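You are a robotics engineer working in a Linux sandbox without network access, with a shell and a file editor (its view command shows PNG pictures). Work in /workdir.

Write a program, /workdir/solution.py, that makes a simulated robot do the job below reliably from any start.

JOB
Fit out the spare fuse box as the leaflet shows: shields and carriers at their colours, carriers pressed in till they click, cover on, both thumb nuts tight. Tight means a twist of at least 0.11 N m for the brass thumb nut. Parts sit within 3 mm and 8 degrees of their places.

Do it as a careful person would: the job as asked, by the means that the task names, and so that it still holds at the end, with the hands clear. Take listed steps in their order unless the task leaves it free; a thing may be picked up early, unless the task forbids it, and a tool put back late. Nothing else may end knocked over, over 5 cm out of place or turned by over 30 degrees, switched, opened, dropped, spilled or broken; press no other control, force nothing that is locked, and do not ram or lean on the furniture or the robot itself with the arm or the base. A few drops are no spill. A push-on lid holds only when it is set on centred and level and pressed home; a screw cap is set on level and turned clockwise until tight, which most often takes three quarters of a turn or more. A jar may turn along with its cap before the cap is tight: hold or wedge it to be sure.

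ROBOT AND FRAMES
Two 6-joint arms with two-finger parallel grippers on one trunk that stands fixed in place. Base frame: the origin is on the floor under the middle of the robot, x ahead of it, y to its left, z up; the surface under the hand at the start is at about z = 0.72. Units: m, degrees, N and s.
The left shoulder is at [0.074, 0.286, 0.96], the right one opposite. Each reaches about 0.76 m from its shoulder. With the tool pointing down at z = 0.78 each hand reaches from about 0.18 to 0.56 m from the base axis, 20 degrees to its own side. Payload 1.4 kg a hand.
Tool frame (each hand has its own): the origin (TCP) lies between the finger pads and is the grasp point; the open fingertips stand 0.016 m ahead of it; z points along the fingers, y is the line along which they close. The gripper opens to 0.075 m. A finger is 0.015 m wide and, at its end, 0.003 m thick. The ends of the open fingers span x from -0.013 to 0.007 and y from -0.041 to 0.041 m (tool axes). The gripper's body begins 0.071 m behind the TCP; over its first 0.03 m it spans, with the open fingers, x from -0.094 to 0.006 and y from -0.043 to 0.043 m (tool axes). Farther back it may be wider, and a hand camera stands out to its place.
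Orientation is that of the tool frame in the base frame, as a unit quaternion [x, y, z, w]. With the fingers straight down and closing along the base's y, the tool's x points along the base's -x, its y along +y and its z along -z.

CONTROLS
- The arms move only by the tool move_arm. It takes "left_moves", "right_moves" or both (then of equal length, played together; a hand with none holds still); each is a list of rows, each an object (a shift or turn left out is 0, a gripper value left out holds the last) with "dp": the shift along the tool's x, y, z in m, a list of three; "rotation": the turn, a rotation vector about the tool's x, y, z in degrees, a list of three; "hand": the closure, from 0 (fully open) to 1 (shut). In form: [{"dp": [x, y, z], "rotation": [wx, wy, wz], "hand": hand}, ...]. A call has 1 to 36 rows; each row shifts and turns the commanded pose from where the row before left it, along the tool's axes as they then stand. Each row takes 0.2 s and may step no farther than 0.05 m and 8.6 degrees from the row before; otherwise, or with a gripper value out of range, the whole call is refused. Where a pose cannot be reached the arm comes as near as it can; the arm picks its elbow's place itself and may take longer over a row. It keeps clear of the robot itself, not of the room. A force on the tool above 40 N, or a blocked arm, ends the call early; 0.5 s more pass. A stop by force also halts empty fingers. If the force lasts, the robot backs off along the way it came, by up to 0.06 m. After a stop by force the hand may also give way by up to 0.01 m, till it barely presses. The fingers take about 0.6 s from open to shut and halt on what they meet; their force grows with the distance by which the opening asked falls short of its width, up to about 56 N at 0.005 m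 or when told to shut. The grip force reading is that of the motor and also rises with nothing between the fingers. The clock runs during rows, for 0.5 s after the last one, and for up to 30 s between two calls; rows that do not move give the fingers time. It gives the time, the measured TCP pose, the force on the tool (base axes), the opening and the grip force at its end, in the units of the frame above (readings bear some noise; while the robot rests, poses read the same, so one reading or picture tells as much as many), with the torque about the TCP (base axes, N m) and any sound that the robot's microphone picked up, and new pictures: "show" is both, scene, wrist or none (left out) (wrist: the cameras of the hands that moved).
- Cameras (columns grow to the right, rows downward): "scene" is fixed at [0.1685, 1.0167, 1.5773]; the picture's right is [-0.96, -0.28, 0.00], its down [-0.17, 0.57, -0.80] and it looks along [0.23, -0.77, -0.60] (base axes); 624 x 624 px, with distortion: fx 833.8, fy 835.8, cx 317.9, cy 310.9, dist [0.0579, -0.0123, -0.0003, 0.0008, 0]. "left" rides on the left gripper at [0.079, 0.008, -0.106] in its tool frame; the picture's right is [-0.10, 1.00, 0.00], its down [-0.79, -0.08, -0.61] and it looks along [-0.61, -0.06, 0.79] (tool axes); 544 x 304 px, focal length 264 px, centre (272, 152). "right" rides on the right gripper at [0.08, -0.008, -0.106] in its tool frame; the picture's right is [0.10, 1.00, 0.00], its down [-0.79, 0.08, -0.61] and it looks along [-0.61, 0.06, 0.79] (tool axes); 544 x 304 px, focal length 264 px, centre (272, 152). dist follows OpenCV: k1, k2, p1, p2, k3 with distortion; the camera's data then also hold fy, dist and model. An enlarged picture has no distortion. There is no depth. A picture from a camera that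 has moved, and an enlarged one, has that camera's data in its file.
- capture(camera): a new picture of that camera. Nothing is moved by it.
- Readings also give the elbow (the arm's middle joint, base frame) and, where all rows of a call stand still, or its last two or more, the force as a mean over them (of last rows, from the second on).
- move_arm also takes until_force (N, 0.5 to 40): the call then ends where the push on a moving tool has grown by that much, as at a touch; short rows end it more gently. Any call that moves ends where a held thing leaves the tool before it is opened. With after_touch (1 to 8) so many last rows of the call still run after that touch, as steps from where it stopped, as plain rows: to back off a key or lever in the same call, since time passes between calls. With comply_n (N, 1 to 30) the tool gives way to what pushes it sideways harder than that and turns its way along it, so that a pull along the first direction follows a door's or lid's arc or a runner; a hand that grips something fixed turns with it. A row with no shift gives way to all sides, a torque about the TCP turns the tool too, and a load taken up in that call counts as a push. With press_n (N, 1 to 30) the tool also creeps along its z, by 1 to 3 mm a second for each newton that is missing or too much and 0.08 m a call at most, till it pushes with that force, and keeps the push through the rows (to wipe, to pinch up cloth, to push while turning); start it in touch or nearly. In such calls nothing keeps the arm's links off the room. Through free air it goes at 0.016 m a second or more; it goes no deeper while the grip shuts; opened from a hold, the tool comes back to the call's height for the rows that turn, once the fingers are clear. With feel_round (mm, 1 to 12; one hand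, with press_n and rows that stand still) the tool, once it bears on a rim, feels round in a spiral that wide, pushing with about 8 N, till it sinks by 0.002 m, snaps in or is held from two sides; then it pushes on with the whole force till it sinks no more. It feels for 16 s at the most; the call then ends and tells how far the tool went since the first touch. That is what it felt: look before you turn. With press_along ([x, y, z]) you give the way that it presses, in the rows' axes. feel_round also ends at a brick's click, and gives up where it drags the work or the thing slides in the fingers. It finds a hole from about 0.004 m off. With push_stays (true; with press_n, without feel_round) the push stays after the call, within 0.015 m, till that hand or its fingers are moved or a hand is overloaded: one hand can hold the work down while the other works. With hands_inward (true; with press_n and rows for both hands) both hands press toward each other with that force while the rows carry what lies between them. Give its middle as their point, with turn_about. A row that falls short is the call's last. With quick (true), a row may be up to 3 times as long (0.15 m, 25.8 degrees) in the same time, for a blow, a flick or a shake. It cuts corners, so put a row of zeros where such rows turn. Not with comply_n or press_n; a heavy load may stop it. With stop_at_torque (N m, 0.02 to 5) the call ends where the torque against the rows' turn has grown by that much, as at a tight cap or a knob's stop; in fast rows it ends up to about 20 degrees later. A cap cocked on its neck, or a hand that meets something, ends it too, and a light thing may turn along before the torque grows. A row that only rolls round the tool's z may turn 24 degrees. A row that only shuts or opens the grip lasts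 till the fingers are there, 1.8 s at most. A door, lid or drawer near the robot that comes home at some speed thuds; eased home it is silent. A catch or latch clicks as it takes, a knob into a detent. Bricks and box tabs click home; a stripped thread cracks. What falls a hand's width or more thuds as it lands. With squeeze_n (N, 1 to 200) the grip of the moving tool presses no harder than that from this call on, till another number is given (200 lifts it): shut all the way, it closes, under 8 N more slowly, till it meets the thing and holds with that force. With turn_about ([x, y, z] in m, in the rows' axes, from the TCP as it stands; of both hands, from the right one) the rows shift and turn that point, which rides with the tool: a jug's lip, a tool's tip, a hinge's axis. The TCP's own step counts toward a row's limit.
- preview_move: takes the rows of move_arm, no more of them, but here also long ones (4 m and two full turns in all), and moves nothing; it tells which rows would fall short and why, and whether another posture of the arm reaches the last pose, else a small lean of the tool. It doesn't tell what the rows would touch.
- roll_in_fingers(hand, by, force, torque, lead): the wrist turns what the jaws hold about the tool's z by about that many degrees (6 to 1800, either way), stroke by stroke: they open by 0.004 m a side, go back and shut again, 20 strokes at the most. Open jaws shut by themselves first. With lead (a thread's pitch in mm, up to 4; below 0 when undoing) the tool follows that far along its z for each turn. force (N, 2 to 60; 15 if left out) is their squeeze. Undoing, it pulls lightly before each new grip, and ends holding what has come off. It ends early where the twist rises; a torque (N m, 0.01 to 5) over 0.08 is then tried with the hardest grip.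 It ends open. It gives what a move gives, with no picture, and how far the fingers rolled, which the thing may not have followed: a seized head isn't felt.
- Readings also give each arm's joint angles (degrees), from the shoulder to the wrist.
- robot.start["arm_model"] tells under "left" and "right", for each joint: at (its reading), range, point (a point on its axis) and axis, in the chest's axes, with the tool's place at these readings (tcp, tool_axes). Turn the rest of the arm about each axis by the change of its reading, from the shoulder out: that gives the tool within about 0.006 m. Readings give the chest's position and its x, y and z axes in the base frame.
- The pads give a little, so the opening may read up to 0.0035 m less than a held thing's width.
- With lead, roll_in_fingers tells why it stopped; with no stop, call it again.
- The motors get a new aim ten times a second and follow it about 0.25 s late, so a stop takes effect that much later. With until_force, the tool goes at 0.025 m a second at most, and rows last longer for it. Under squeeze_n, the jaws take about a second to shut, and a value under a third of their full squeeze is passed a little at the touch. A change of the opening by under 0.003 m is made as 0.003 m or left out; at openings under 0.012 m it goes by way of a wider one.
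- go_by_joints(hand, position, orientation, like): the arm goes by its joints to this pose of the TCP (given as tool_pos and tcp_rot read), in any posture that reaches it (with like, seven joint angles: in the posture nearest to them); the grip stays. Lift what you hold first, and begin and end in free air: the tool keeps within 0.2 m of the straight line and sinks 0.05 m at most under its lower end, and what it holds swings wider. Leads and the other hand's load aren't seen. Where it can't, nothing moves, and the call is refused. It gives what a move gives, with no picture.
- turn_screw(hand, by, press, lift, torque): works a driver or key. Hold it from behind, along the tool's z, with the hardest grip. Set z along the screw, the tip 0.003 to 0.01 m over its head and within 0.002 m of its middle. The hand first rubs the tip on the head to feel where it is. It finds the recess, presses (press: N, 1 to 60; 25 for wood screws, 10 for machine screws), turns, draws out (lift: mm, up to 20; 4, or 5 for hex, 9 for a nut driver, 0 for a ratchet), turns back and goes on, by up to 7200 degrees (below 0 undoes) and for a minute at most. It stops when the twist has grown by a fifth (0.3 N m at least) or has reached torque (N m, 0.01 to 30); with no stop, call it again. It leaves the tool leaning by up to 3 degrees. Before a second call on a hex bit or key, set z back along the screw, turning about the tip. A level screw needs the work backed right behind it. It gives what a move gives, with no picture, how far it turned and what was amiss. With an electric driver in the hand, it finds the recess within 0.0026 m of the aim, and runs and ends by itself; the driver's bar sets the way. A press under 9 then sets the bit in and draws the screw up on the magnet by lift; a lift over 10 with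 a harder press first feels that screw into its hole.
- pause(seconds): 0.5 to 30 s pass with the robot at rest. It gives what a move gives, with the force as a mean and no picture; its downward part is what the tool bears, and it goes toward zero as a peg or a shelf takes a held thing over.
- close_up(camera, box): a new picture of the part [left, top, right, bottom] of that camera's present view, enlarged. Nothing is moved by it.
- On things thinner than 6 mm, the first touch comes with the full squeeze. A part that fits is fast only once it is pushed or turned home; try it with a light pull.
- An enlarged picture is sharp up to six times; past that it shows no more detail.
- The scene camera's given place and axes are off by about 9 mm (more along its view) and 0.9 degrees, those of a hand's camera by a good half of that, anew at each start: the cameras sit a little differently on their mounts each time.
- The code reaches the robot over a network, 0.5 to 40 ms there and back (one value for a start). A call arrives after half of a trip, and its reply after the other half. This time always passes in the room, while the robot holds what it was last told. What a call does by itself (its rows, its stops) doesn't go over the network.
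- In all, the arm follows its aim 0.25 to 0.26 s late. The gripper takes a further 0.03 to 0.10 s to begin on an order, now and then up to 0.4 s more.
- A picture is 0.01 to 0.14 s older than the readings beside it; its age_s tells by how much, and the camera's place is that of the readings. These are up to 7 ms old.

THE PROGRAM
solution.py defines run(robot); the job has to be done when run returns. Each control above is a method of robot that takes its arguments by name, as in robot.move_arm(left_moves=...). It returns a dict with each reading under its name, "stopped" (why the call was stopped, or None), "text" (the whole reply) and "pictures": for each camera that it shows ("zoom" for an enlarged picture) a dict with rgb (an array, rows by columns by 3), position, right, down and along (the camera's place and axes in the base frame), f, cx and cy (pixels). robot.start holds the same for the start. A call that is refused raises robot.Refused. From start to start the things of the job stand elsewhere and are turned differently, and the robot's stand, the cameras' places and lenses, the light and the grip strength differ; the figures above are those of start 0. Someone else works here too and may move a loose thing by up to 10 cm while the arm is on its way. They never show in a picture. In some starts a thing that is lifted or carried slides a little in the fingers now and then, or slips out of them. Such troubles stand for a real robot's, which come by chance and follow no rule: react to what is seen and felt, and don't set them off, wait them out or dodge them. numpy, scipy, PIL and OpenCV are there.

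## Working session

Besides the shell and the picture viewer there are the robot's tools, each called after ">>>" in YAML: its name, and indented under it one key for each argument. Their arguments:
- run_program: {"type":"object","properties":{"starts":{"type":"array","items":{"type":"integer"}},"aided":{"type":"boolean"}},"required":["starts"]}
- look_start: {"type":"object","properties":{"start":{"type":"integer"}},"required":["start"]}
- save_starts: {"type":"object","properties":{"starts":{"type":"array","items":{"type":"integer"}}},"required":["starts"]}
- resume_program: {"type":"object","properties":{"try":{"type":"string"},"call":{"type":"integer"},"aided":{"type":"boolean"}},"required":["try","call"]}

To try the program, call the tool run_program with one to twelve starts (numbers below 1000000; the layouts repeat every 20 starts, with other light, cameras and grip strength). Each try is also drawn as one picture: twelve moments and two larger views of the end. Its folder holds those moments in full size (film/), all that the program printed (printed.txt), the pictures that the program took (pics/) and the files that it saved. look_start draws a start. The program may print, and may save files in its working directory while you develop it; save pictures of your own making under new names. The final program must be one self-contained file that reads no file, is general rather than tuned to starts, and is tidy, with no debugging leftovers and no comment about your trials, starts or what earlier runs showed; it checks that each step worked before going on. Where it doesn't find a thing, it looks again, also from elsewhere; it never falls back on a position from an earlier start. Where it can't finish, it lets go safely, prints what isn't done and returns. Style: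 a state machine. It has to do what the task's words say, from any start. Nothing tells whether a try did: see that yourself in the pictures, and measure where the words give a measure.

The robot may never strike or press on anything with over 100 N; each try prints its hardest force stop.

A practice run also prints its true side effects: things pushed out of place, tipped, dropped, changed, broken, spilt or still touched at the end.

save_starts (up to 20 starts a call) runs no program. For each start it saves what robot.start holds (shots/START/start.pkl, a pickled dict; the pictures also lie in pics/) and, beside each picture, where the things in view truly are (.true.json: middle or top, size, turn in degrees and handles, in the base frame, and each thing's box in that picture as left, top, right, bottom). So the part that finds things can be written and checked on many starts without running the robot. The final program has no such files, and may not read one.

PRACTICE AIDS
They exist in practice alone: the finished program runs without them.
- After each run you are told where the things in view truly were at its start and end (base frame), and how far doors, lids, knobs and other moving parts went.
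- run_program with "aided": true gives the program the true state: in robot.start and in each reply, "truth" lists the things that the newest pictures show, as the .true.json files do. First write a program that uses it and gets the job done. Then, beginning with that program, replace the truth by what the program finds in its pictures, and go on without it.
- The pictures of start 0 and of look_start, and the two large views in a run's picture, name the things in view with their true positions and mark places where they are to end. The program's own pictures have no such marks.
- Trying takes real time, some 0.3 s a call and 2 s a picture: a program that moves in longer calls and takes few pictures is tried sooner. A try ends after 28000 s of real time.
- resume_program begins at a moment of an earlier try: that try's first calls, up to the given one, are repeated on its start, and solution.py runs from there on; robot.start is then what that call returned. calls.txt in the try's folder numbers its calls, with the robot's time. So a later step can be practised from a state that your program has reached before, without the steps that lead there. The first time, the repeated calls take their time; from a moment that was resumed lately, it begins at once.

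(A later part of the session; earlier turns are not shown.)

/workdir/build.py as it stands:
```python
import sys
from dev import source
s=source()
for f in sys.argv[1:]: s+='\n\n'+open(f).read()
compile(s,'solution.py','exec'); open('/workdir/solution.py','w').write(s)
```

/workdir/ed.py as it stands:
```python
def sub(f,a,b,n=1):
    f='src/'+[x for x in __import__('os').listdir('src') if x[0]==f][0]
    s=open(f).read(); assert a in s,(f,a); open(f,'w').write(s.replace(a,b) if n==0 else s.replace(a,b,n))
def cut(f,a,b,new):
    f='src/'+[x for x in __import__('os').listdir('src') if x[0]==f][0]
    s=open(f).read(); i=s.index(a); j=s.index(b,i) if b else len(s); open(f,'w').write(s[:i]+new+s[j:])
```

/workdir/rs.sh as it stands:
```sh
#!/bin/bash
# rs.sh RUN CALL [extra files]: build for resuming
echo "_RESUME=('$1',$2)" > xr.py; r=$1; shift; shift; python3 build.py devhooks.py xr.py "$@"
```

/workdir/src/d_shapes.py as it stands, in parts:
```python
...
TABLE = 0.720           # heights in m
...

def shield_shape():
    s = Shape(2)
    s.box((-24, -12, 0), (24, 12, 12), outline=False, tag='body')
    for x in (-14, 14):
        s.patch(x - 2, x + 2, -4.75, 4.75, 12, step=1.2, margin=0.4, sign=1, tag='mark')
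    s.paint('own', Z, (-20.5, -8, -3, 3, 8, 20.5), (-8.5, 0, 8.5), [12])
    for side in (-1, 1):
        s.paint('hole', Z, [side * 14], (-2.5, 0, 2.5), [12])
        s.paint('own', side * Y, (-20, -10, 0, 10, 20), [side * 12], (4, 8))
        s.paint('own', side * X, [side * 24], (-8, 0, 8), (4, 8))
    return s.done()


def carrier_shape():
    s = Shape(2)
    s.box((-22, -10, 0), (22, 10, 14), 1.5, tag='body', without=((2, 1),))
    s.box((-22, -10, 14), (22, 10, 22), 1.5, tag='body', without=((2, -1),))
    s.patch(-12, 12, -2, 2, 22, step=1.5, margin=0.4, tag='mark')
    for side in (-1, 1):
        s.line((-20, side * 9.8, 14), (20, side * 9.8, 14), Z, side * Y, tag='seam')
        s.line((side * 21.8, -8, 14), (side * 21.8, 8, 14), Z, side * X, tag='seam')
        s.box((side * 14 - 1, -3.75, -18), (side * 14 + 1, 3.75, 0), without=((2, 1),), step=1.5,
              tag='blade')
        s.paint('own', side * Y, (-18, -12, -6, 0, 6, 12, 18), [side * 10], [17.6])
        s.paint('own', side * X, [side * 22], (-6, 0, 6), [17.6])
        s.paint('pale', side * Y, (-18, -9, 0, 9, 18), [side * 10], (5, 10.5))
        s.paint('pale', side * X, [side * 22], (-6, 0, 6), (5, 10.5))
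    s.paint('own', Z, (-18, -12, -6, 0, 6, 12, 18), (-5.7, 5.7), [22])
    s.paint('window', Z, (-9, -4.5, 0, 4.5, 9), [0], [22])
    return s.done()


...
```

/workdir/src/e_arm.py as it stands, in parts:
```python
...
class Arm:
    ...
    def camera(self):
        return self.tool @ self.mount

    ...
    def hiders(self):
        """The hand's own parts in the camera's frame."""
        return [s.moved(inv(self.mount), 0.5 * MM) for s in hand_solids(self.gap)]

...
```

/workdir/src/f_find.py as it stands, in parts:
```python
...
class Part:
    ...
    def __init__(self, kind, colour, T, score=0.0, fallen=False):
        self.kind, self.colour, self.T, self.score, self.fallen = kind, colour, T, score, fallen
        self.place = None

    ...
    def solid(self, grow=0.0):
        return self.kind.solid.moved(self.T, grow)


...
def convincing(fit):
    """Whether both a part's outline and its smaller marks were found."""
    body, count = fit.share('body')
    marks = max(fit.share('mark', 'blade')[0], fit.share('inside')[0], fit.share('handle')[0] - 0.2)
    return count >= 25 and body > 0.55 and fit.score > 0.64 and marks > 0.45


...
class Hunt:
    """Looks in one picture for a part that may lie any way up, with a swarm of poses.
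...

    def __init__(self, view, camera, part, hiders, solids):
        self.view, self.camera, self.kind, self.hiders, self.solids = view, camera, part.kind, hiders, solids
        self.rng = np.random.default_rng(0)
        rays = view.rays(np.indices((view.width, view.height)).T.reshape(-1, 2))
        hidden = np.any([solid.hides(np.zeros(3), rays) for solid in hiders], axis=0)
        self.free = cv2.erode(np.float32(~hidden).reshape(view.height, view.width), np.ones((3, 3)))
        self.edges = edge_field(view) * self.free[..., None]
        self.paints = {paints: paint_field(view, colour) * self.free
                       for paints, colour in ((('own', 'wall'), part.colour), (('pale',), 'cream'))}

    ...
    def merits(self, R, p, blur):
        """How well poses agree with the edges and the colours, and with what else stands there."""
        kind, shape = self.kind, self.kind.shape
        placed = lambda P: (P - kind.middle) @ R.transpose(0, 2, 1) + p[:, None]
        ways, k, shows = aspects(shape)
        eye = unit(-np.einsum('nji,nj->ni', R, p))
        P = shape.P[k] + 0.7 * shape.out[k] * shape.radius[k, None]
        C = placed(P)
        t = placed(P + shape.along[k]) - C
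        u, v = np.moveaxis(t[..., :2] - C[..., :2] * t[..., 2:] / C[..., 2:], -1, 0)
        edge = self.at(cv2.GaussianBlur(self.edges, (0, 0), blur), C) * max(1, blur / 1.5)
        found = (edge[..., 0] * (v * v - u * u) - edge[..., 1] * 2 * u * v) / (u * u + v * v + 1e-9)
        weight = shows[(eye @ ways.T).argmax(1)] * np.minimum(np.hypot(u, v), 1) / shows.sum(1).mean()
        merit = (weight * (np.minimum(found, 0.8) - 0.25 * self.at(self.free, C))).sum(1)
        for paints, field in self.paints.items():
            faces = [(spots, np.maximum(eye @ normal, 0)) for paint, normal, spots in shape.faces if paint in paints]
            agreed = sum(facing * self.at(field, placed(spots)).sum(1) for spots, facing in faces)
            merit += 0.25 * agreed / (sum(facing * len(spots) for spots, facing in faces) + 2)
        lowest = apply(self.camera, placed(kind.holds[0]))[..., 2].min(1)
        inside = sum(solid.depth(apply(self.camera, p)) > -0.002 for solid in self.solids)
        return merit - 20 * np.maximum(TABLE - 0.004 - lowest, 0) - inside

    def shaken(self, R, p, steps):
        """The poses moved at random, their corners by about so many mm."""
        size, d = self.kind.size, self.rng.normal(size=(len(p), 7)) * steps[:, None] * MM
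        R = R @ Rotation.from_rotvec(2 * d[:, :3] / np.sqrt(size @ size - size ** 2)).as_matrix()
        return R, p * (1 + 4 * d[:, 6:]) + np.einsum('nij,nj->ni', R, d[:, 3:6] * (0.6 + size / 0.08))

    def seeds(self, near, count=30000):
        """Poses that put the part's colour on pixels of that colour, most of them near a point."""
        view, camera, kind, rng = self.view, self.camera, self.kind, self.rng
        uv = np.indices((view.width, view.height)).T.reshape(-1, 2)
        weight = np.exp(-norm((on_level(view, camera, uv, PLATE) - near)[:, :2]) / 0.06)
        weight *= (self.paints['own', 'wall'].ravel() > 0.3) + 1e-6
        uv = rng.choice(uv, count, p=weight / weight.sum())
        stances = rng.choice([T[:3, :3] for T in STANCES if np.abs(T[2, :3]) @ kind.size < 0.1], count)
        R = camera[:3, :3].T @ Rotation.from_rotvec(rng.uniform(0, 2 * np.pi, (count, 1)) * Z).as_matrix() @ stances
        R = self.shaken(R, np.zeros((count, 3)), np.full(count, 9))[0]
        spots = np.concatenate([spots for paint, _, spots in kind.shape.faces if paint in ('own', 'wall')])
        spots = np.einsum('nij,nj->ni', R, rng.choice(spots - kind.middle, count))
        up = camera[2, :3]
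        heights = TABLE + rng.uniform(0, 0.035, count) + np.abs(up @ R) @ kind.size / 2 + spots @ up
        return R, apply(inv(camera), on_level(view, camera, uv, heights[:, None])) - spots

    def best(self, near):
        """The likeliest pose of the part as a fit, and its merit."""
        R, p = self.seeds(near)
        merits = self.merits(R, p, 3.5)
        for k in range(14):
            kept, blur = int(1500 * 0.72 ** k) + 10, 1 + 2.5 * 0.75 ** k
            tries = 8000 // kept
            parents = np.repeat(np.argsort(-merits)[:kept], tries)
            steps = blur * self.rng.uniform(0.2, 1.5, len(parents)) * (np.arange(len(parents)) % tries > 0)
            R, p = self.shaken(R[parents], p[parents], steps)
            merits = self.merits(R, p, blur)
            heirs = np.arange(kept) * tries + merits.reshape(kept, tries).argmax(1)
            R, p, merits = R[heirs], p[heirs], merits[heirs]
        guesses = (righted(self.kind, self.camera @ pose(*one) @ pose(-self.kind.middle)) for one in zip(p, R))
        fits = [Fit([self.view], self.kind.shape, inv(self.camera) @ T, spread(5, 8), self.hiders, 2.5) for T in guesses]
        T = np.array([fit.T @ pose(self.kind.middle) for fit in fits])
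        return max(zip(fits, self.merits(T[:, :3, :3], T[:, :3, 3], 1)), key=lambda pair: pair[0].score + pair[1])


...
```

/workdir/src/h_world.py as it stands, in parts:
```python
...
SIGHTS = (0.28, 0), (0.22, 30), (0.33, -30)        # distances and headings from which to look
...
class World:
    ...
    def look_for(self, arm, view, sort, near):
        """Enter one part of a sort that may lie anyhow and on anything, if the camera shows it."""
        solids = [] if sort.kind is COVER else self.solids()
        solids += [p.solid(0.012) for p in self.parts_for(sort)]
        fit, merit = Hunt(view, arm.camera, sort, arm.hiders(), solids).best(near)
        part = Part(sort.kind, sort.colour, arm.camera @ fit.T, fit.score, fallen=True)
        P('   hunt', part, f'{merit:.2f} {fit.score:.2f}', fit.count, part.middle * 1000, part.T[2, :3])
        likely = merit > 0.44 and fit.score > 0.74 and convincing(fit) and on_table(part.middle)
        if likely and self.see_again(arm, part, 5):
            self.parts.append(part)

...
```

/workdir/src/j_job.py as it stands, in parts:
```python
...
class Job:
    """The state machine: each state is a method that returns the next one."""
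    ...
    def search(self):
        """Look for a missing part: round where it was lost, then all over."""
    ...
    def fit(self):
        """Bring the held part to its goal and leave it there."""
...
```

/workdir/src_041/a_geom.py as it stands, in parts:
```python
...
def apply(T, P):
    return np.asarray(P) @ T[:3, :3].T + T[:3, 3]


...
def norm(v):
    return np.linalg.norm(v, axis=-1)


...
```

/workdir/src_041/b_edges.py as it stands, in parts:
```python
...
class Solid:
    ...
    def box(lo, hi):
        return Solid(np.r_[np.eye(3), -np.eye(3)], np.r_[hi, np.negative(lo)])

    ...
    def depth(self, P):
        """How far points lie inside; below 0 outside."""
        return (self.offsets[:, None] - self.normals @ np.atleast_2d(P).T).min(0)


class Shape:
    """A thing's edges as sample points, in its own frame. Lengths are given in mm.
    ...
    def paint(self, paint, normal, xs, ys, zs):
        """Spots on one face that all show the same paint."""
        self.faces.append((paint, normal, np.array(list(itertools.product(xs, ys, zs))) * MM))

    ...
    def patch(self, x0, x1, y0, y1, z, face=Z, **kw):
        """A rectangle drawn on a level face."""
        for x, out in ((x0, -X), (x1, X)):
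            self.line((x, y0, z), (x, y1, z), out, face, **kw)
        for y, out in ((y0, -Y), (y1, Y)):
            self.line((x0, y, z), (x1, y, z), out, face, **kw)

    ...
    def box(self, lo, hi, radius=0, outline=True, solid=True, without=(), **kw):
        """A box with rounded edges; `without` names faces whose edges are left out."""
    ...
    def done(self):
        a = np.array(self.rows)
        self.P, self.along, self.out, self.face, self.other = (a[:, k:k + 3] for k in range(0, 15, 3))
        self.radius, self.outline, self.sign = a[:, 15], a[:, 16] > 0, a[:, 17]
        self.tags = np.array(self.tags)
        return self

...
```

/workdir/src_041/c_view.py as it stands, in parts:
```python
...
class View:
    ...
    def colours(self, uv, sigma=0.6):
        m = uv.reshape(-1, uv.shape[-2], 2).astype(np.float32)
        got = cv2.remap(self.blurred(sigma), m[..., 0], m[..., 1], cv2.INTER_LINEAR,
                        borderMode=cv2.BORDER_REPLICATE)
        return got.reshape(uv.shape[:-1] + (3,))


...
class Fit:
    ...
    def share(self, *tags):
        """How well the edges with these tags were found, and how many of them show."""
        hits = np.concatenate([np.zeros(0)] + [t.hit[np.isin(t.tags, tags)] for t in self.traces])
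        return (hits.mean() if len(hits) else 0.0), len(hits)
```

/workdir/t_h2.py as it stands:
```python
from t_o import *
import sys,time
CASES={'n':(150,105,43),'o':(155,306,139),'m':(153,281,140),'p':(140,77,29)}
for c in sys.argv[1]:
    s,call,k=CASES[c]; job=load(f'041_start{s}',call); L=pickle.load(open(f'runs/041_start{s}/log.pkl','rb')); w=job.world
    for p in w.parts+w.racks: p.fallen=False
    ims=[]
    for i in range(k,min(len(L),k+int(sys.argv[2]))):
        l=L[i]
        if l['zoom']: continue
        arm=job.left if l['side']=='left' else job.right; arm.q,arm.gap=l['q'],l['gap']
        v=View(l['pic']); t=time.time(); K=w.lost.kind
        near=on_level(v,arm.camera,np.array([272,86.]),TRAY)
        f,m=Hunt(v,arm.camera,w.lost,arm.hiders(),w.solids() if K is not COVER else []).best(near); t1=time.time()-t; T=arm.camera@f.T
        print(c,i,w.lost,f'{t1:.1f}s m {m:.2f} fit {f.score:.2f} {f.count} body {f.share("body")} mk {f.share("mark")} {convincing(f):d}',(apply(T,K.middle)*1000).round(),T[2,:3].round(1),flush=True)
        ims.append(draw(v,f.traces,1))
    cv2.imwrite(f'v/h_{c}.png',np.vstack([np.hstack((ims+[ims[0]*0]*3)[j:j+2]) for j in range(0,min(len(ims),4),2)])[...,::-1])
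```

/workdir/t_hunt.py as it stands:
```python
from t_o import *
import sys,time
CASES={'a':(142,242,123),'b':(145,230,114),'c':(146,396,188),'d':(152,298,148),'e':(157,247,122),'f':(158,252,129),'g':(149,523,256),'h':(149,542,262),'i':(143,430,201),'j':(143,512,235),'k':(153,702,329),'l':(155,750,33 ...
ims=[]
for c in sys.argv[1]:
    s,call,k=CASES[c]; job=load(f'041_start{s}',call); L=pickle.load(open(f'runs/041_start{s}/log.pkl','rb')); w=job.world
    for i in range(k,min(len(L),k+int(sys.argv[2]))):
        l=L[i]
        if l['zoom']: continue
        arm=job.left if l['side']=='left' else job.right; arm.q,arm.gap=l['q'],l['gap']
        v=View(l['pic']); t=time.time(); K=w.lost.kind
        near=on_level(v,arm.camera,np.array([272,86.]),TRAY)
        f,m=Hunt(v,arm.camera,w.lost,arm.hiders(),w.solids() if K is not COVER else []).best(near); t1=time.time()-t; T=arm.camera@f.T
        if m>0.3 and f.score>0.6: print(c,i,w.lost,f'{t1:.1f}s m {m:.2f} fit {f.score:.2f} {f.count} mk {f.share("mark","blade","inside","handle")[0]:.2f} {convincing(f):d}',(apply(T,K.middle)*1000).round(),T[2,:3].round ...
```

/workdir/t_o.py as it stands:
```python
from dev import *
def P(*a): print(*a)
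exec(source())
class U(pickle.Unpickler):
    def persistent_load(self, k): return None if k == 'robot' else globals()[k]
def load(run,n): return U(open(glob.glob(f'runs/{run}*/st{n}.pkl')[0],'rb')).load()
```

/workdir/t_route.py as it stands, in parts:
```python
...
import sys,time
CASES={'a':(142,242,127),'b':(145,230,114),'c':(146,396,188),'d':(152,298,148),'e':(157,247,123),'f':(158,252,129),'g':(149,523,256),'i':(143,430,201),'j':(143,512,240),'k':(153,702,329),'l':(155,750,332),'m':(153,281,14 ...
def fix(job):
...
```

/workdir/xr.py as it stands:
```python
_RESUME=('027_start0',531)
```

View /workdir/v/h_n.png

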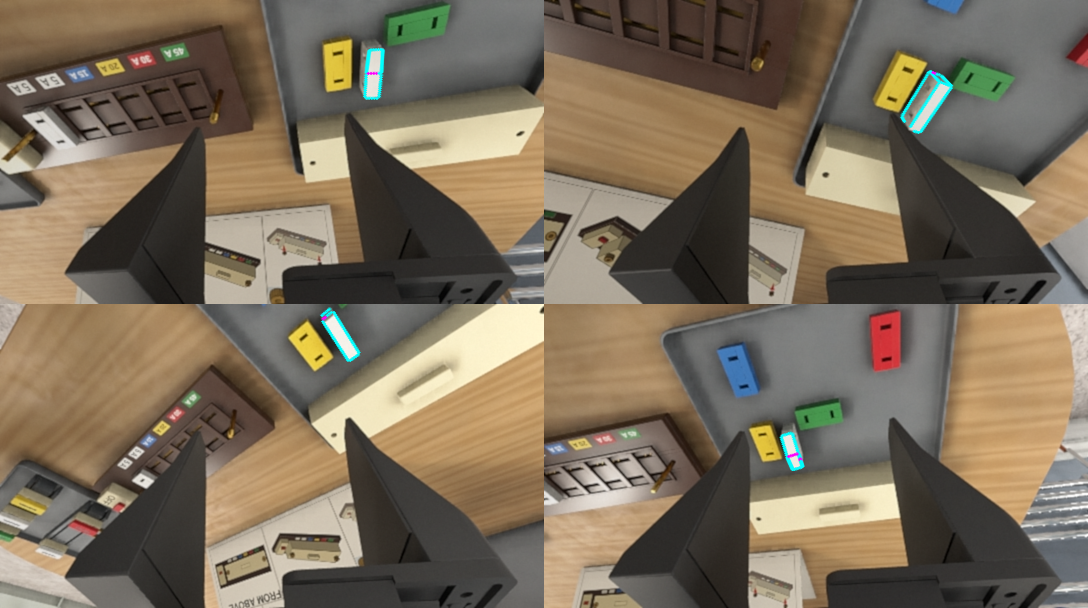

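View /workdir/v/h_o.png

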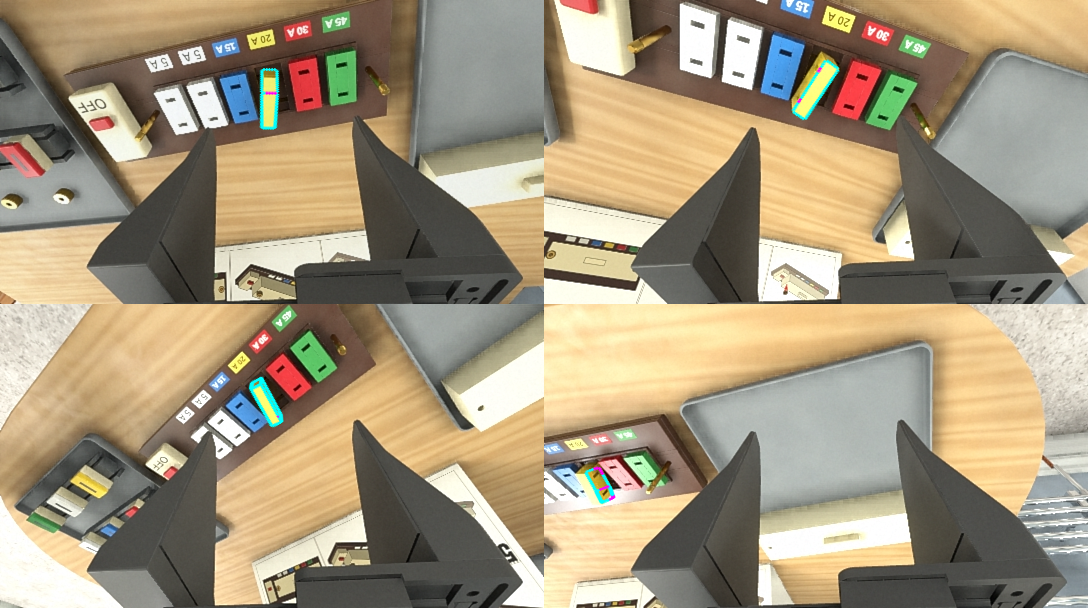

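```bash
cd /workdir && export OMP_NUM_THREADS=1 && python3 - <<'E'
from ed import *
cut('d','def shield_shape','def carrier_shape','''def shield_shape():
    s = Shape(2)
    s.box((-24, -12, 0), (24, 12, 12), outline=False, tag='body')
    for side in (-1, 1):
        z = 6 + 6 * side
        for x in (-14, 14):
            s.patch(x - 2, x + 2, -4.75, 4.75, z, side * Z, step=1.2, margin=0.4, sign=1, tag='mark')
            s.paint('hole', side * Z, [x], (-2.5, 0, 2.5), [z])
        s.paint('own', side * Z, (-20.5, -8, -3, 3, 8, 20.5), (-8.5, 0, 8.5), [z])
        s.paint('own', side * Y, (-20, -10, 0, 10, 20), [side * 12], (4, 8))
        s.paint('own', side * X, [side * 24], (-8, 0, 8), (4, 8))
    return s.done()


''')
sub('f','''    """Whether both a part's outline and its smaller marks were found."""
    body, count = fit.share('body')
    marks = max(fit.share('mark', 'blade')[0], fit.share('inside')[0], fit.share('handle')[0] - 0.2)
    return count >= 25 and body > 0.55 and fit.score > 0.64 and marks > 0.45
''','''    """Whether a part's outline was found, and its smaller marks unless they face away."""
    body, count = fit.share('body')
    marks = max(fit.share('mark', 'blade')[0], fit.share('inside')[0], fit.share('handle')[0] - 0.2)
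    return count >= 25 and body > 0.55 and fit.score > 0.64 and (marks > 0.45 or count == fit.count and body > 0.76)
''')
sub('f','''        return merit - 20 * np.maximum(TABLE - 0.004 - lowest, 0) - inside
''','''        askew = np.sqrt(np.maximum(1 - ((self.camera[2, :3] @ R) ** 2).max(1), 0))
        return merit - 20 * np.maximum(TABLE - 0.004 - lowest, 0) - inside - 0.15 * askew
''')
E
python3 t_h2.py nm 4 & python3 t_h2.py op 4; wait
```

```text
o 139 yellow shield 3.8s m 0.58 fit 0.81 83 body (np.float64(0.8079732928896877), 83) mk (0.0, 0) 1 [441. 171. 763.] [-0.1  1.  -0.1]
n 43 white shield 4.1s m 0.51 fit 0.81 83 body (np.float64(0.807704194513452), 83) mk (0.0, 0) 1 [468. 246. 741.] [-0.9 -0.   0.3]
o 140 yellow shield 3.4s m 0.54 fit 0.81 157 body (np.float64(0.8342548556141623), 117) mk (np.float64(0.7431887854766444), 40) 1 [445. 170. 754.] [0.1 1.  0.1]
n 44 white shield 3.8s m 0.48 fit 0.80 148 body (np.float64(0.8454380371742042), 108) mk (np.float64(0.6821910894120637), 40) 1 [461. 248. 738.] [ 0. -1.  0.]
o 141 yellow shield 3.5s m 0.53 fit 0.79 157 body (np.float64(0.8296529542778288), 117) mk (np.float64(0.6665315193272662), 40) 1 [444. 169. 755.] [0.1 1.  0.1]
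n 45 white shield 3.4s m 0.51 fit 0.85 83 body (np.float64(0.8531904709424586), 83) mk (0.0, 0) 1 [467. 244. 737.] [ 0.  1. -0.]
o 142 yellow shield 3.7s m 0.42 fit 0.83 157 body (np.float64(0.8301635025899189), 117) mk (np.float64(0.8432907408162243), 40) 1 [441. 171. 748.] [-0.1 -1.   0.1]
n 46 white shield 3.4s m 0.41 fit 0.75 144 body (np.float64(0.7725210726129108), 104) mk (np.float64(0.6979462837397958), 40) 1 [567. 589. 740.] [-0.6  0.   0.8]
p 29 white shield 3.6s m 0.61 fit 0.82 157 body (np.float64(0.8162029313219713), 117) mk (np.float64(0.8366946866483669), 40) 1 [416. 245. 729.] [ 0. -0.  1.]
m 140 green carrier 3.5s m 0.69 fit 0.84 138 body (np.float64(0.8251211880050007), 65) mk (0.0, 0) 1 [490.  89. 761.] [-0. -1.  0.]
```

```bash
cd /workdir && export OMP_NUM_THREADS=1 && python3 - <<'E'
from ed import *
sub('f','''        askew = np.sqrt(np.maximum(1 - ((self.camera[2, :3] @ R) ** 2).max(1), 0))
        return merit - 20 * np.maximum(TABLE - 0.004 - lowest, 0) - inside - 0.15 * askew
''','''        reared = (np.abs(self.camera[2, :3] @ R) @ kind.size - kind.size.min()) / kind.size.max()
        return merit - 20 * np.maximum(TABLE - 0.004 - lowest, 0) - inside - 0.15 * reared
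''')
sub('h','merit > 0.44','merit > 0.42')
E
sed -i "s/CASES={'n'/CASES={'a':(142,242,127),'b':(145,230,114),'c':(146,396,188),'d':(152,298,148),'e':(157,247,123),'f':(158,252,129),'g':(149,523,256),'j':(143,512,240),'k':(153,702,329),'l':(155,750,332),'n'/; s/body {f.share(\"body\")} mk {f.share(\"mark\")}//" t_h2.py
(python3 t_h2.py nm 4; python3 t_h2.py abcde 2) > o1.txt & (python3 t_h2.py op 4; python3 t_h2.py fgjkl 2) > o2.txt; wait; cat o1.txt o2.txt
```

```text
n 43 white shield 3.8s m 0.44 fit 0.81 83  1 [468. 246. 742.] [-0.9 -0.   0.3]
n 44 white shield 3.5s m 0.37 fit 0.83 90  1 [466. 262. 730.] [-0.2  0.8  0.5]
n 45 white shield 3.6s m 0.48 fit 0.85 83  1 [468. 244. 734.] [-0. -1. -0.]
n 46 white shield 3.6s m 0.42 fit 0.82 132  1 [539. 564. 762.] [-0.   0.7  0.8]
m 140 green carrier 3.4s m 0.69 fit 0.84 138  1 [490.  90. 761.] [-0. -1.  0.]
a 127 green carrier 3.6s m 0.45 fit 0.84 146  1 [349.  40. 738.] [ 1.  0. -0.]
a 128 green carrier 3.3s m 0.05 fit 0.73 59  1 [441.  52. 763.] [ 0.1  0.7 -0.7]
b 114 green carrier 3.2s m 0.43 fit 0.79 142  1 [498.  85. 743.] [ 0.6 -0.  -0.8]
b 115 green carrier 3.3s m 0.20 fit 0.68 31  0 [490.  86. 768.] [ 0.3 -0.2 -0.9]
c 188 blue carrier 3.6s m 0.58 fit 0.83 142  1 [ 417. -301.  742.] [-0.6  0.  -0.8]
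c 189 blue carrier 3.3s m 0.59 fit 0.82 144  1 [ 416. -302.  742.] [ 0.6 -0.  -0.8]
d 148 red carrier 3.4s m 0.61 fit 0.78 161  1 [493. -44. 746.] [ 0.1 -0.5  0.9]
d 149 red carrier 3.2s m 0.69 fit 0.84 124  1 [495. -46. 747.] [ 0.1 -0.5  0.8]
e 123 green carrier 3.6s m 0.43 fit 0.80 139  1 [ 449. -337.  745.] [1.  0.  0.1]
e 124 green carrier 3.3s m 0.52 fit 0.80 138  1 [ 451. -342.  738.] [ 1. -0. -0.]
o 139 yellow shield 3.7s m 0.54 fit 0.81 83  1 [442. 170. 762.] [0.1 1.  0.1]
o 140 yellow shield 3.4s m 0.50 fit 0.81 157  1 [445. 170. 754.] [0.1 1.  0.1]
o 141 yellow shield 3.5s m 0.50 fit 0.79 157  1 [445. 169. 755.] [0.1 1.  0.1]
o 142 yellow shield 3.3s m 0.33 fit 0.72 119  1 [428. 199. 768.] [ 0.4 -0.6  0.7]
p 29 white shield 3.2s m 0.62 fit 0.82 157  1 [416. 245. 729.] [ 0. -0.  1.]
f 129 green carrier 3.5s m 0.47 fit 0.77 167  1 [ 456. -219.  729.] [ 0.1 -0.8  0.5]
f 130 green carrier 3.5s m 0.55 fit 0.70 100  1 [ 454. -213.  727.] [ 0.  -1.   0.2]
g 256 white carrier 3.5s m 0.61 fit 0.82 145  1 [453.  51. 762.] [ 0. -1.  0.]
g 257 white carrier 3.4s m 0.69 fit 0.84 150  1 [455.  48. 763.] [ 0. -1.  0.]
j 240 cream cover 3.9s m 0.62 fit 0.81 333  1 [444. 220. 758.] [-0.2  0.  -1. ]
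j 241 cream cover 3.5s m 0.37 fit 0.74 178  1 [447. 225. 754.] [ 0.2 -0.  -1. ]
k 329 cream cover 3.6s m 0.53 fit 0.84 265  1 [606. 237. 752.] [ 0. -0. -1.]
k 330 cream cover 3.4s m 0.38 fit 0.85 166  1 [607. 240. 752.] [ 0. -0. -1.]
l 332 cream cover 3.3s m 0.55 fit 0.82 281  1 [477. 327. 767.] [ 1.  -0.1  0. ]
l 333 cream cover 3.3s m 0.41 fit 0.79 115  0 [492. 302. 761.] [-1.  -0.1  0.2]
```

```bash
cd /workdir && export OMP_NUM_THREADS=1 && python3 - <<'E'
from ed import *
sub('f','''    def __init__(self, view, camera, part, hiders, solids):
        self.view, self.camera, self.kind, self.hiders, self.solids = view, camera, part.kind, hiders, solids
        self.rng = np.random.default_rng(0)
''','''    def __init__(self, view, camera, part, near, hiders, solids):
        self.view, self.camera, self.kind, self.near = view, camera, part.kind, near
        self.hiders, self.solids, self.rng = hiders, solids, np.random.default_rng(0)
''')
cut('f','''        lowest = apply(self.camera, placed(kind.holds[0]))''','''    def shaken''','''        return merit - self.oddness(self.camera[2, :3] @ R, apply(self.camera, p))

    def oddness(self, ups, middles):
        """How unlikely poses are: in the table or in other things, reared up, or far from the search."""
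        size = self.kind.size
        heights = np.abs(ups) @ size
        sunk = np.maximum(TABLE - 0.004 - middles[:, 2] + heights / 2, 0)
        inside = sum(solid.depth(middles) > -0.002 for solid in self.solids)
        far = np.maximum(norm((middles - self.near)[:, :2]) - 0.15, 0)
        return 20 * sunk + inside + 0.15 * (heights - size.min()) / size.max() + 0.6 * far

''')
sub('f','''    def seeds(self, near, count=30000):
        """Poses that put the part's colour on pixels of that colour, most of them near a point."""''','''    def seeds(self, count=30000):
        """Poses that put the part's colour on pixels of that colour, most of them near the search."""''')
sub('f','PLATE) - near)[:, :2]) / 0.06)','PLATE) - self.near)[:, :2]) / 0.06)')
sub('f','''    def best(self, near):''','''    def best(self):''')
sub('f','self.seeds(near)','self.seeds()')
sub('f','''        """How well poses agree with the edges and the colours, and with what else stands there."""''','''        """How well poses agree with the picture's edges and colours."""''')
sub('h','Hunt(view, arm.camera, sort, arm.hiders(), solids).best(near)','Hunt(view, arm.camera, sort, near, arm.hiders(), solids).best()')
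sub('h','merit > 0.42','merit > 0.4')
E
sed -i "s/w.lost,arm.hiders(),w.solids() if K is not COVER else \[\]).best(near)/w.lost,near,arm.hiders(),w.solids() if K is not COVER else []).best()/" t_h2.py t_hunt.py
(python3 t_h2.py n 8; python3 t_h2.py abe 8) > o1.txt & (python3 t_h2.py o 8; python3 t_h2.py fjk 8) > o2.txt; wait; cat o1.txt o2.txt
```

```text
n 43 white shield 3.7s m 0.43 fit 0.81 83  1 [468. 246. 740.] [-0.9 -0.   0.3]
n 44 white shield 3.3s m 0.44 fit 0.80 148  1 [461. 248. 739.] [ 0. -1.  0.]
n 45 white shield 3.3s m 0.44 fit 0.84 61  1 [466. 244. 740.] [-0.2  1.   0. ]
n 46 white shield 3.2s m 0.40 fit 0.77 83  1 [463. 248. 744.] [-0.5  0.8  0.2]
n 47 white shield 3.2s m 0.15 fit 0.67 83  0 [666. 235. 777.] [-0.1 -0.9  0.4]
n 48 white shield 3.3s m 0.46 fit 0.73 83  0 [438. -70. 750.] [-0.1  0.9  0.5]
n 49 white shield 3.2s m 0.39 fit 0.56 83  0 [594. 332. 739.] [-0.2  0.7  0.7]
n 50 white shield 3.2s m 0.32 fit 0.56 83  0 [516. 405. 772.] [-0.3  0.9  0. ]
a 127 green carrier 3.5s m 0.44 fit 0.84 146  1 [349.  40. 738.] [ 1.  0. -0.]
a 128 green carrier 3.2s m 0.01 fit 0.73 59  1 [440.  50. 765.] [ 0.1  0.7 -0.7]
a 129 green carrier 3.2s m 0.01 fit 0.86 7  0 [ 270. -420.  751.] [ 0.  -0.2 -1. ]
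a 130 green carrier 3.3s m 0.03 fit 0.86 9  0 [ 419. -393.  767.] [ 0. -1.  0.]
a 131 green carrier 3.2s m 0.37 fit 0.78 135  1 [353.  41. 738.] [ 1. -0.  0.]
a 132 green carrier 3.2s m 0.25 fit 0.52 86  0 [444. 103. 757.] [-0.1 -0.6  0.8]
a 133 green carrier 3.3s m 0.32 fit 0.70 123  1 [429. 120. 751.] [-0.3  0.8  0.5]
a 134 green carrier 3.4s m 0.27 fit 0.81 49  0 [433. 118. 768.] [-0.2 -0.  -1. ]
b 114 green carrier 3.2s m 0.43 fit 0.79 142  1 [498.  85. 743.] [ 0.6 -0.  -0.8]
b 115 green carrier 3.5s m 0.20 fit 0.68 31  0 [490.  86. 768.] [ 0.3 -0.2 -0.9]
b 116 green carrier 3.4s m 0.43 fit 0.80 142  1 [497.  86. 745.] [ 0.6 -0.  -0.8]
b 117 green carrier 3.5s m 0.23 fit 0.84 35  0 [476.  56. 762.] [-0.3 -0.  -0.9]
b 118 green carrier 3.4s m 0.24 fit 0.74 134  1 [ 478. -350.  769.] [0.1 0.1 1. ]
b 119 green carrier 3.2s m 0.21 fit 0.64 123  0 [401. 103. 758.] [0.5 0.8 0.4]
b 120 green carrier 3.2s m 0.34 fit 0.82 74  1 [497.  79. 741.] [ 0.7  0.1 -0.7]
b 121 green carrier 3.3s m 0.13 fit 0.82 30  0 [ 258. -338.  757.] [ 0.1 -0.2 -1. ]
e 123 green carrier 3.2s m 0.43 fit 0.80 139  1 [ 449. -337.  745.] [1.  0.  0.1]
e 124 green carrier 3.2s m 0.51 fit 0.80 138  1 [ 450. -341.  740.] [ 1.  0. -0.]
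e 125 green carrier 3.2s m 0.37 fit 0.82 147  1 [ 447. -340.  741.] [-1.   0.  -0.1]
e 126 green carrier 3.1s m 0.12 fit 0.76 82  1 [ 476. -347.  766.] [ 0.  -1.   0.2]
e 127 green carrier 3.3s m 0.48 fit 0.82 143  1 [ 452. -338.  743.] [-1.  0. -0.]
e 128 green carrier 3.3s m 0.08 fit 0.86 16  0 [484. 118. 760.] [ 0.1  0.2 -1. ]
e 129 green carrier 3.3s m 0.30 fit 0.78 141  1 [ 445. -337.  742.] [ 1.   0.  -0.1]
e 130 green carrier 3.2s m 0.25 fit 0.64 65  0 [ 460. -356.  773.] [ 1.   0.2 -0.2]
o 139 yellow shield 3.7s m 0.54 fit 0.81 83  1 [442. 170. 762.] [0.1 1.  0.1]
o 140 yellow shield 3.3s m 0.50 fit 0.81 157  1 [445. 170. 754.] [0.1 1.  0.1]
o 141 yellow shield 3.2s m 0.50 fit 0.79 157  1 [445. 169. 755.] [0.1 1.  0.1]
o 142 yellow shield 3.2s m 0.27 fit 0.69 83  0 [424. 204. 771.] [ 0.4 -0.6  0.7]
o 143 yellow shield 3.2s m -0.01 fit 0.86 11  0 [426. 254. 794.] [ 0.1 -0.7  0.7]
o 144 yellow shield 3.2s m 0.24 fit 0.77 83  1 [390. 153. 746.] [0.1 0.9 0.5]
o 145 yellow shield 3.2s m -0.52 fit 0.82 78  1 [449. 160. 746.] [-0.5  0.7  0.5]
o 146 yellow shield 3.1s m 0.00 fit 0.70 12  0 [258. 573. 749.] [-0. -0.  1.]
f 129 green carrier 3.6s m 0.50 fit 0.76 127  1 [ 456. -219.  727.] [-0.1  0.9  0.4]
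f 130 green carrier 3.2s m 0.56 fit 0.79 140  1 [ 456. -213.  730.] [-0.   0.9  0.5]
f 131 green carrier 3.2s m 0.35 fit 0.70 126  1 [ 449. -211.  731.] [-0. -1.  0.]
f 132 green carrier 3.3s m 0.54 fit 0.59 129  0 [ 448. -213.  732.] [-0.1  0.8  0.6]
f 133 green carrier 3.2s m 0.48 fit 0.81 78  1 [ 447. -220.  739.] [-0.1 -1.   0.3]
f 134 green carrier 3.3s m 0.38 fit 0.74 123  1 [ 453. -213.  727.] [ 0. -1. -0.]
f 135 green carrier 3.4s m 0.26 fit 0.84 30  1 [ 453. -217.  728.] [0.  1.  0.1]
f 136 green carrier 3.2s m 0.37 fit 0.69 130  1 [ 431. -225.  741.] [-0.3  0.9  0.4]
j 240 cream cover 3.8s m 0.62 fit 0.81 337  1 [444. 220. 757.] [-0.2  0.  -1. ]
j 241 cream cover 3.5s m 0.37 fit 0.74 178  1 [447. 224. 753.] [ 0.2 -0.  -1. ]
j 242 cream cover 3.4s m 0.43 fit 0.81 252  1 [438. 223. 752.] [ 0.1 -0.  -1. ]
j 243 cream cover 3.5s m 0.19 fit 0.82 107  1 [441. 221. 752.] [ 0.1 -0.  -1. ]
j 244 cream cover 3.4s m 0.37 fit 0.84 193  1 [446. 219. 758.] [ 0.1 -0.  -1. ]
j 245 cream cover 3.5s m 0.33 fit 0.79 156  1 [448. 222. 759.] [ 0.1 -0.  -1. ]
j 246 cream cover 3.2s m 0.08 fit 0.70 27  0 [ 234. -289.  778.] [-1. -0. -0.]
j 247 cream cover 3.5s m 0.08 fit 0.67 195  1 [ 613. -331.  789.] [ 0.6  0.  -0.8]
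k 329 cream cover 3.4s m 0.53 fit 0.84 265  1 [606. 237. 752.] [ 0. -0. -1.]
k 330 cream cover 3.1s m 0.38 fit 0.85 166  1 [607. 240. 752.] [ 0. -0. -1.]
k 331 cream cover 3.2s m 0.57 fit 0.84 284  1 [607. 234. 753.] [ 0. -0. -1.]
k 332 cream cover 3.4s m 0.09 fit 0.76 133  1 [639. 438. 759.] [ 0.7 -0.  -0.7]
k 333 cream cover 3.4s m 0.52 fit 0.83 324  1 [608. 233. 750.] [-0.  0. -1.]
k 334 cream cover 3.3s m 0.29 fit 0.85 195  1 [604. 234. 753.] [-0.  0. -1.]
k 335 cream cover 3.1s m 0.45 fit 0.83 240  1 [607. 238. 752.] [ 0. -0. -1.]
k 336 cream cover 3.3s m 0.14 fit 0.82 182  1 [598. 253. 745.] [-0. -0. -1.]
```

```bash
cd /workdir && export OMP_NUM_THREADS=1 && cat > x_res.py <<'E'

def _prep(job):
    w = job.world
    for p in w.parts + w.racks: p.fallen = getattr(p, 'fallen', False)
    for p in job.places: p.put_off = getattr(p, 'put_off', 0)
    for a in job.arms: a.slipped = False
    if not hasattr(w, 'leads'):
        w.leads = [(w.lost.middle, *s) for s in SIGHTS] if getattr(w, 'lost', None) else []
        job.searches = 0
    first = next(p for p in job.places if not p.done)
    _ch = Job.choose
    def choose(self):
        return self.finish if first.done else _ch(self)
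    Job.choose = choose
    job.prepare = job.choose
E
sed -i "s/'o':(155,306,141)/'o':(155,306,141),'n':(150,105,44)/" t_route.py; python3 t_route.py n > o1.txt 2>&1 & python3 t_route.py o > o2.txt 2>&1; wait; cat o1.txt o2.txt; ./rs.sh 041_start142 242 x_res.py
```

```text
   hunt white shield 0.44 0.80 148 [461.   248.09 738.89] [ 0.01 -1.    0.  ]
   see white shield 0.80 [ 0.04  0.17  0.1  -0.03  0.01  0.  ]
n white shield -> table left cost 6.1 w 48 d 18 lean 35 aside 0 side 30 tilt 35 25 clear 4.1 14.6s [34. 71. 55. 63. 65. 82.]
n white shield -> white shield in way 2 right cost 1.3 w 24 d 6 lean 20 aside 0.0 side 1 tilt 20 26 clear 3.8 0.1s [ 34.  55.  73.  36. 107.  23.]
   hunt yellow shield 0.50 0.79 157 [444.66 169.19 754.75] [0.09 0.99 0.07]
   see yellow shield 0.81 [ 1.69 -2.74  1.69 -6.62  0.52  3.63]
o yellow shield -> table left cost 7.4 w 48 d 8 lean 28 aside 0 side -20 tilt 19 42 clear 6.8 11.6s [ 47.  63.  87.  62. 115. -30.]
o yellow shield -> yellow shield in way 4 left cost 1.7 w 48 d 6 lean 10 aside 0.0 side -1 tilt 10 5 clear 5.5 0.2s [ 27.  41.  98.  33.  91. -58.]
```

>>> resume_program:
  try: "041_start142"
  call: 242

```text
start 142: the program ran to its end; ended at 622 s after 151 calls; force stops 0; side effects: none; picture: runs/042_start142/film.png
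truly, at the start (base frame, m): six-way fuse base middle [0.456, 0.014, 0.755], turned -85.0 degrees; green fuse shield middle [0.481, 0.337, 0.73], turned 57.0 degrees; red fuse shield middle [0.385, 0.405, 0.73], turned -94.0 degrees; yellow fuse shield middle [0.462, 0.26, 0.73], turned -94.0 degrees; blue fuse shield middle [0.376, 0.266, 0.73], turned -94.0 degrees; white fuse shield middle [0.471, 0.4, 0.73], turned -94.0 degrees; white fuse shield middle [0.381, 0.335, 0.73], turned -94.0 degrees; fuse cover middle [0.56, 0.324, 0.75], turned -94.0 degrees; green fuse carrier middle [0.396, -0.355, 0.745], turned -90.0 degrees; red fuse carrier middle [0.482, -0.215, 0.745], turned -90.0 degrees; yellow fuse carrier middle [0.396, -0.215, 0.745], turned -90.0 degrees; blue fuse carrier middle [0.482, -0.285, 0.745], turned -90.0 degrees; white fuse carrier middle [0.396, -0.285, 0.745], turned -90.0 degrees; white fuse carrier middle [0.482, -0.355, 0.745], turned -90.0 degrees; brass thumb nut middle [0.55, -0.248, 0.73], turned 46.0 degrees; brass thumb nut middle [0.568, -0.302, 0.73], turned -123.0 degrees
truly, at the end (base frame, m): six-way fuse base middle [0.456, 0.014, 0.755], turned -86.0 degrees; green fuse shield middle [0.448, 0.118, 0.746], turned 94.0 degrees; red fuse shield middle [0.451, 0.087, 0.746], turned -86.0 degrees; yellow fuse shield middle [0.453, 0.054, 0.746], turned 95.0 degrees; blue fuse shield middle [0.455, 0.023, 0.746], turned 94.0 degrees; white fuse shield middle [0.458, -0.009, 0.746], turned -85.0 degrees; white fuse shield middle [0.46, -0.04, 0.746], turned -85.0 degrees; fuse cover middle [0.56, 0.324, 0.75], turned -94.0 degrees; green fuse carrier middle [0.448, 0.117, 0.754], turned -86.0 degrees; red fuse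 carrier middle [0.482, -0.215, 0.745], turned -90.0 degrees; yellow fuse carrier middle [0.396, -0.215, 0.745], turned -90.0 degrees; blue fuse carrier middle [0.482, -0.285, 0.745], turned -90.0 degrees; white fuse carrier middle [0.396, -0.285, 0.745], turned -90.0 degrees; white fuse carrier middle [0.482, -0.355, 0.745], turned -90.0 degrees; brass thumb nut middle [0.55, -0.248, 0.73], turned 46.0 degrees; brass thumb nut middle [0.568, -0.302, 0.73], turned -123.0 degrees
fit: the green carrier does not go into the rack
not done: the red carrier in way 5
not done: the yellow carrier in way 4
not done: the blue carrier in way 3
not done: the white carrier in way 2
not done: the white carrier in way 1
not done: the cream cover
not done: the brass nut
not done: the brass nut
```

```bash
cd /workdir && grep -v -e ' cal ' runs/042_start142/log.txt | cut -c1-150 | head -150
```

```text
# choose 336.4
@ call 242
# search 336.4
   hunt green carrier 0.18 0.85 24 [355.16  38.07 742.44] [ 0.96  0.26 -0.03]
# choose 339.5
@ call 244
# search 339.5
   hunt green carrier 0.38 0.60 97 [444.41 105.51 756.54] [0.31 0.59 0.75]
# choose 347.4
@ call 246
# search 347.4
# choose 347.4
@ call 246
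# search 347.4
   hunt green carrier 0.26 0.81 94 [ 371.37 -231.94  764.05] [-0.01 -0.06  1.  ]
# choose 356.4
@ call 248
# search 356.4
   hunt green carrier 0.03 0.86 8 [ 425.26 -313.36  750.39] [ 0.    1.   -0.01]
# choose 364.7
@ call 250
# search 364.7
   hunt green carrier 0.43 0.83 146 [349.48  39.52 737.91] [ 1.    0.   -0.01]
   see green carrier 0.82 [-0.94 -0.07  0.81 -1.67  0.05 -0.18]
# choose 372.1
@ call 253
== green carrier -> table left 11.4 0 10 -40
# pick 372.1
   see green carrier 0.82 [ 2.57  1.68 -2.27 -1.01  0.02  0.09]
   off [-2.36 -2.31 47.4 ]
   see green carrier 0.79 [ 0.42 -0.23 -0.12 -0.06 -0.3  -0.11]
   off [ 0.16 -0.92 23.38]
   see green carrier 0.81 [ 0.68  0.21  1.71  0.76 -0.86  0.01]
   off [1.09 1.08 0.63]
   gap 0.0191 0.02 38.5
   held 0.82 [-0.6   0.02  0.71  0.46  0.01 -0.23] 0
# fit 427.7
# check 444.9
# choose 449.9
@ call 273
== green carrier -> rack right 5.0 90 42 -10
# pick 449.9
   see green carrier 0.77 [-2.37 -0.48  0.15  1.68  0.37 -0.52]
   off [-0.61 -2.56 48.54]
   see green carrier 0.77 [-0.58  1.04  0.1  -0.26  0.75 -0.25]
   off [ 0.46  1.43 19.14]
   see green carrier 0.78 [ 1.68  0.    0.18 -0.59 -1.44  0.44]
   off [ 0.81 -0.46  0.59]
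   gap 0.0431 0.044 40.3
   held 0.83 [-0.55 -0.24  1.99  0.73  0.07  0.53] 0
# fit 472.0
   held 0.80 [-0.06 -0.09  0.51  0.23  0.13  0.03] 0
   rack 0.80 229 [-0.44  1.3  -0.59  0.27 -0.14 -0.3 ]
  rack -1.4092014765522443 22.62865527222639 16.662823800525913
   held 0.80 [-0.01  0.02 -0.12 -0.05  0.   -0.01] 0
   rack 0.80 236 [ 0.19  0.36  0.19 -0.18  0.1   0.01]
  rack -3.792621411530891 4.5718373395324114 16.662823800525913
   held 0.80 [ 0.05  0.08 -0.37 -0.16 -0.01  0.06] 0
   rack 0.77 237 [ 0.5   1.41 -0.48 -0.06 -0.11  0.23]
  rack 0.14720149089299153 -1.6876367402367045 16.662823800525913
   held 0.81 [-0.05 -0.08  0.35  0.14  0.03 -0.  ] 0
   rack 0.79 240 [-0.5  -0.87  0.6   0.05  0.14  0.  ]
  rack -3.7306500082344516 2.9780197090786658 16.662823800525913
   held 0.80 [ 0.05  0.09 -0.31 -0.09 -0.08 -0.06] 0
   rack 0.77 235 [ 0.35  0.72 -0.45 -0.01 -0.19 -0.01]
  rack 0.16099554043120146 -1.8632935703401348 16.662823800525913
   held 0.80 [-0.02 -0.05  0.24  0.09  0.01  0.03] 0
   rack 0.79 240 [-0.36 -0.67 -0.04 -0.47 -0.26 -0.02]
  rack -2.3248898329247187 2.9672214868186573 16.662823800525913
   held 0.80 [ 0.01  0.05 -0.16 -0.05 -0.   -0.04] 0
   rack 0.78 232 [ 0.44  0.87 -0.3   0.14 -0.22  0.02]
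  rack 0.2695831646754633 -0.6057352711567667 16.662823800525913
   held 0.81 [-0.03 -0.05  0.24  0.06  0.02  0.04] 0
   rack 0.79 241 [-0.52 -1.74  0.57  0.45  0.23 -0.11]
  rack -1.867885439168214 5.2040643423673645 16.662823800525913
   held 0.80 [ 0.05  0.08 -0.33 -0.1  -0.07 -0.07] 0
   rack 0.78 226 [ 0.33  1.84 -0.36 -0.26 -0.2   0.14]
  rack 0.20245615321180094 -2.051713392689357 16.662823800525913
   held 0.81 [-0.04 -0.07  0.31  0.11  0.02  0.04] 0
   rack 0.79 237 [-0.09 -1.95  0.28  0.12  0.34 -0.18]
  rack -3.5596486446523263 5.145504374268024 16.662823800525913
   held 0.80 [ 0.04  0.08 -0.3  -0.13 -0.03 -0.05] 0
   rack 0.77 230 [ 0.05  1.66 -0.45 -0.1  -0.17  0.13]
  rack 0.17106395538462277 -1.7562588253173737 16.662823800525913
   held 0.81 [-0.02 -0.05  0.25  0.11 -0.01  0.01] 0
   rack 0.80 241 [-0.22 -1.93  0.48 -0.1   0.09 -0.15]
  rack -2.848885350194221 3.722270235104186 16.662823800525913
   held 0.80 [ 0.    0.02 -0.03 -0.    0.01  0.01] 0
   rack 0.77 226 [ 0.35  2.13 -0.67 -0.23 -0.25  0.18]
  rack 0.37848539767151096 -0.4129049142152126 16.662823800525913
   held 0.81 [-0.02 -0.04  0.16  0.07  0.02  0.05] 0
   rack 0.79 245 [-0.4  -2.06  0.33  0.08  0.08 -0.16]
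  rack -2.8592744274659494 3.7459207597040076 16.662823800525913
   held 0.81 [ 0.04  0.07 -0.28 -0.11 -0.04 -0.09] 0
   rack 0.77 235 [ 0.53  1.97 -0.14 -0.04 -0.2   0.14]
  rack 0.21500050691296013 -1.796461970048322 16.662823800525913
   held 0.81 [-0.01 -0.06  0.26  0.1  -0.03  0.07] 0
   rack 0.80 238 [-0.3  -0.69  0.34  0.14  0.27  0.11]
  rack -2.734884362009076 4.860009399190429 16.662823800525913
!! the green carrier does not go into the rack
# recover 536.5
# replan 539.6
== green carrier --> rack 0.66869873631092
# fit 539.6
   held 0.80 [-0.1  -0.04  0.27  0.12  0.21  0.07] 0
   rack 0.81 239 [-0.63 -1.06 -0.37  0.85  0.11 -0.09]
  rack -0.9794360852179963 26.241372527189814 16.641816630827048
   held 0.82 [ 0.09  0.07 -0.32 -0.12 -0.11 -0.07] 0
   rack 0.79 239 [ 0.47 -0.31  0.66 -0.27  0.15 -0.16]
  rack -2.786202334262659 3.7273659338010883 16.641816630827048
   held 0.81 [ 0.04  0.04 -0.16 -0.06 -0.08 -0.06] 0
   rack 0.78 231 [ 0.53  2.03 -0.53 -0.27 -0.13  0.24]
  rack 0.15447475817134637 -2.721584913019173 16.641816630827048
   held 0.79 [ 0.17  0.15 -0.68 -0.29 -0.27 -0.02] 0
   rack 0.74 225 [-0.58  0.69 -0.35 -0.82 -0.18 -0.08]
  rack 0.5350891963907207 -16.8234446098208 16.641816630827048
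# check 553.4
# choose 559.8
@ call 358
== green carrier -> green carrier in way 6 right 1.6 0 35 -1
# pick 559.8
   see green carrier 0.85 [-0.05 -0.95 -1.6  -0.38 -0.13 -0.95]
   off [-2.15  1.34 49.83]
   see green carrier 0.80 [ 0.02  1.93 -0.03 -0.21 -0.15  0.1 ]
   off [ 0.01 -0.71 19.12]
   see green carrier 0.79 [ 0.43  0.22  0.11 -0.16  1.2   0.23]
   off [-0.39  0.11  0.23]
   gap 0.0191 0.02 39.3
   held 0.77 [-1.1   0.08  0.31  0.59 -1.24  0.29] 0
# fit 575.0
   held 0.79 [ 0.51  0.07 -0.34 -0.06  0.73  0.17] 0
   base 0.77 1 984 [-0.87  2.44 -0.91  0.16 -0.21  0.44]
  blade hover [-7.    5.09 16.48] [11.31  1.35 -0.06]
   held 0.79 [-0.67 -0.    0.47  0.25  0.3   0.  ] 0
   base 0.78 1 1066 [-0.34  0.24  0.01 -0.08  0.04  0.04]
  blade hover [-4.6   3.65  2.78] [12.07  0.6  -0.19]
   held 0.75 [-1.3  -0.11  0.3  -0.16  0.89  0.01] 0
   base 0.76 4 1014 [ 1.52 -1.51 -0.08  0.07  0.24 -0.42]
  blade sweep [-1.91  1.26 -2.12] [11.2   1.12  0.68]
   held 0.76 [ 0.06 -0.07 -0.12 -0.14  0.4  -0.21] 0
   base 0.77 1 994 [-1.04  1.38  0.36 -0.11 -0.18  0.17]
  blade upright [-2.58  4.04 -4.74] [-0.14  0.82  0.4 ]
  push 5 
  push 9 
  push 13 
  push 17 
  push 21 snap
# check 615.8
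   base 0.78 1 765 [0.84 0.28 1.28 0.27 0.19 0.29]
  sits green carrier 0.80 0.84 [-0.09 -1.08 -0.06 -0.08  0.08 -0.23] [-1.35 -1.17  0.71  0.02  1.86  0.05]
```

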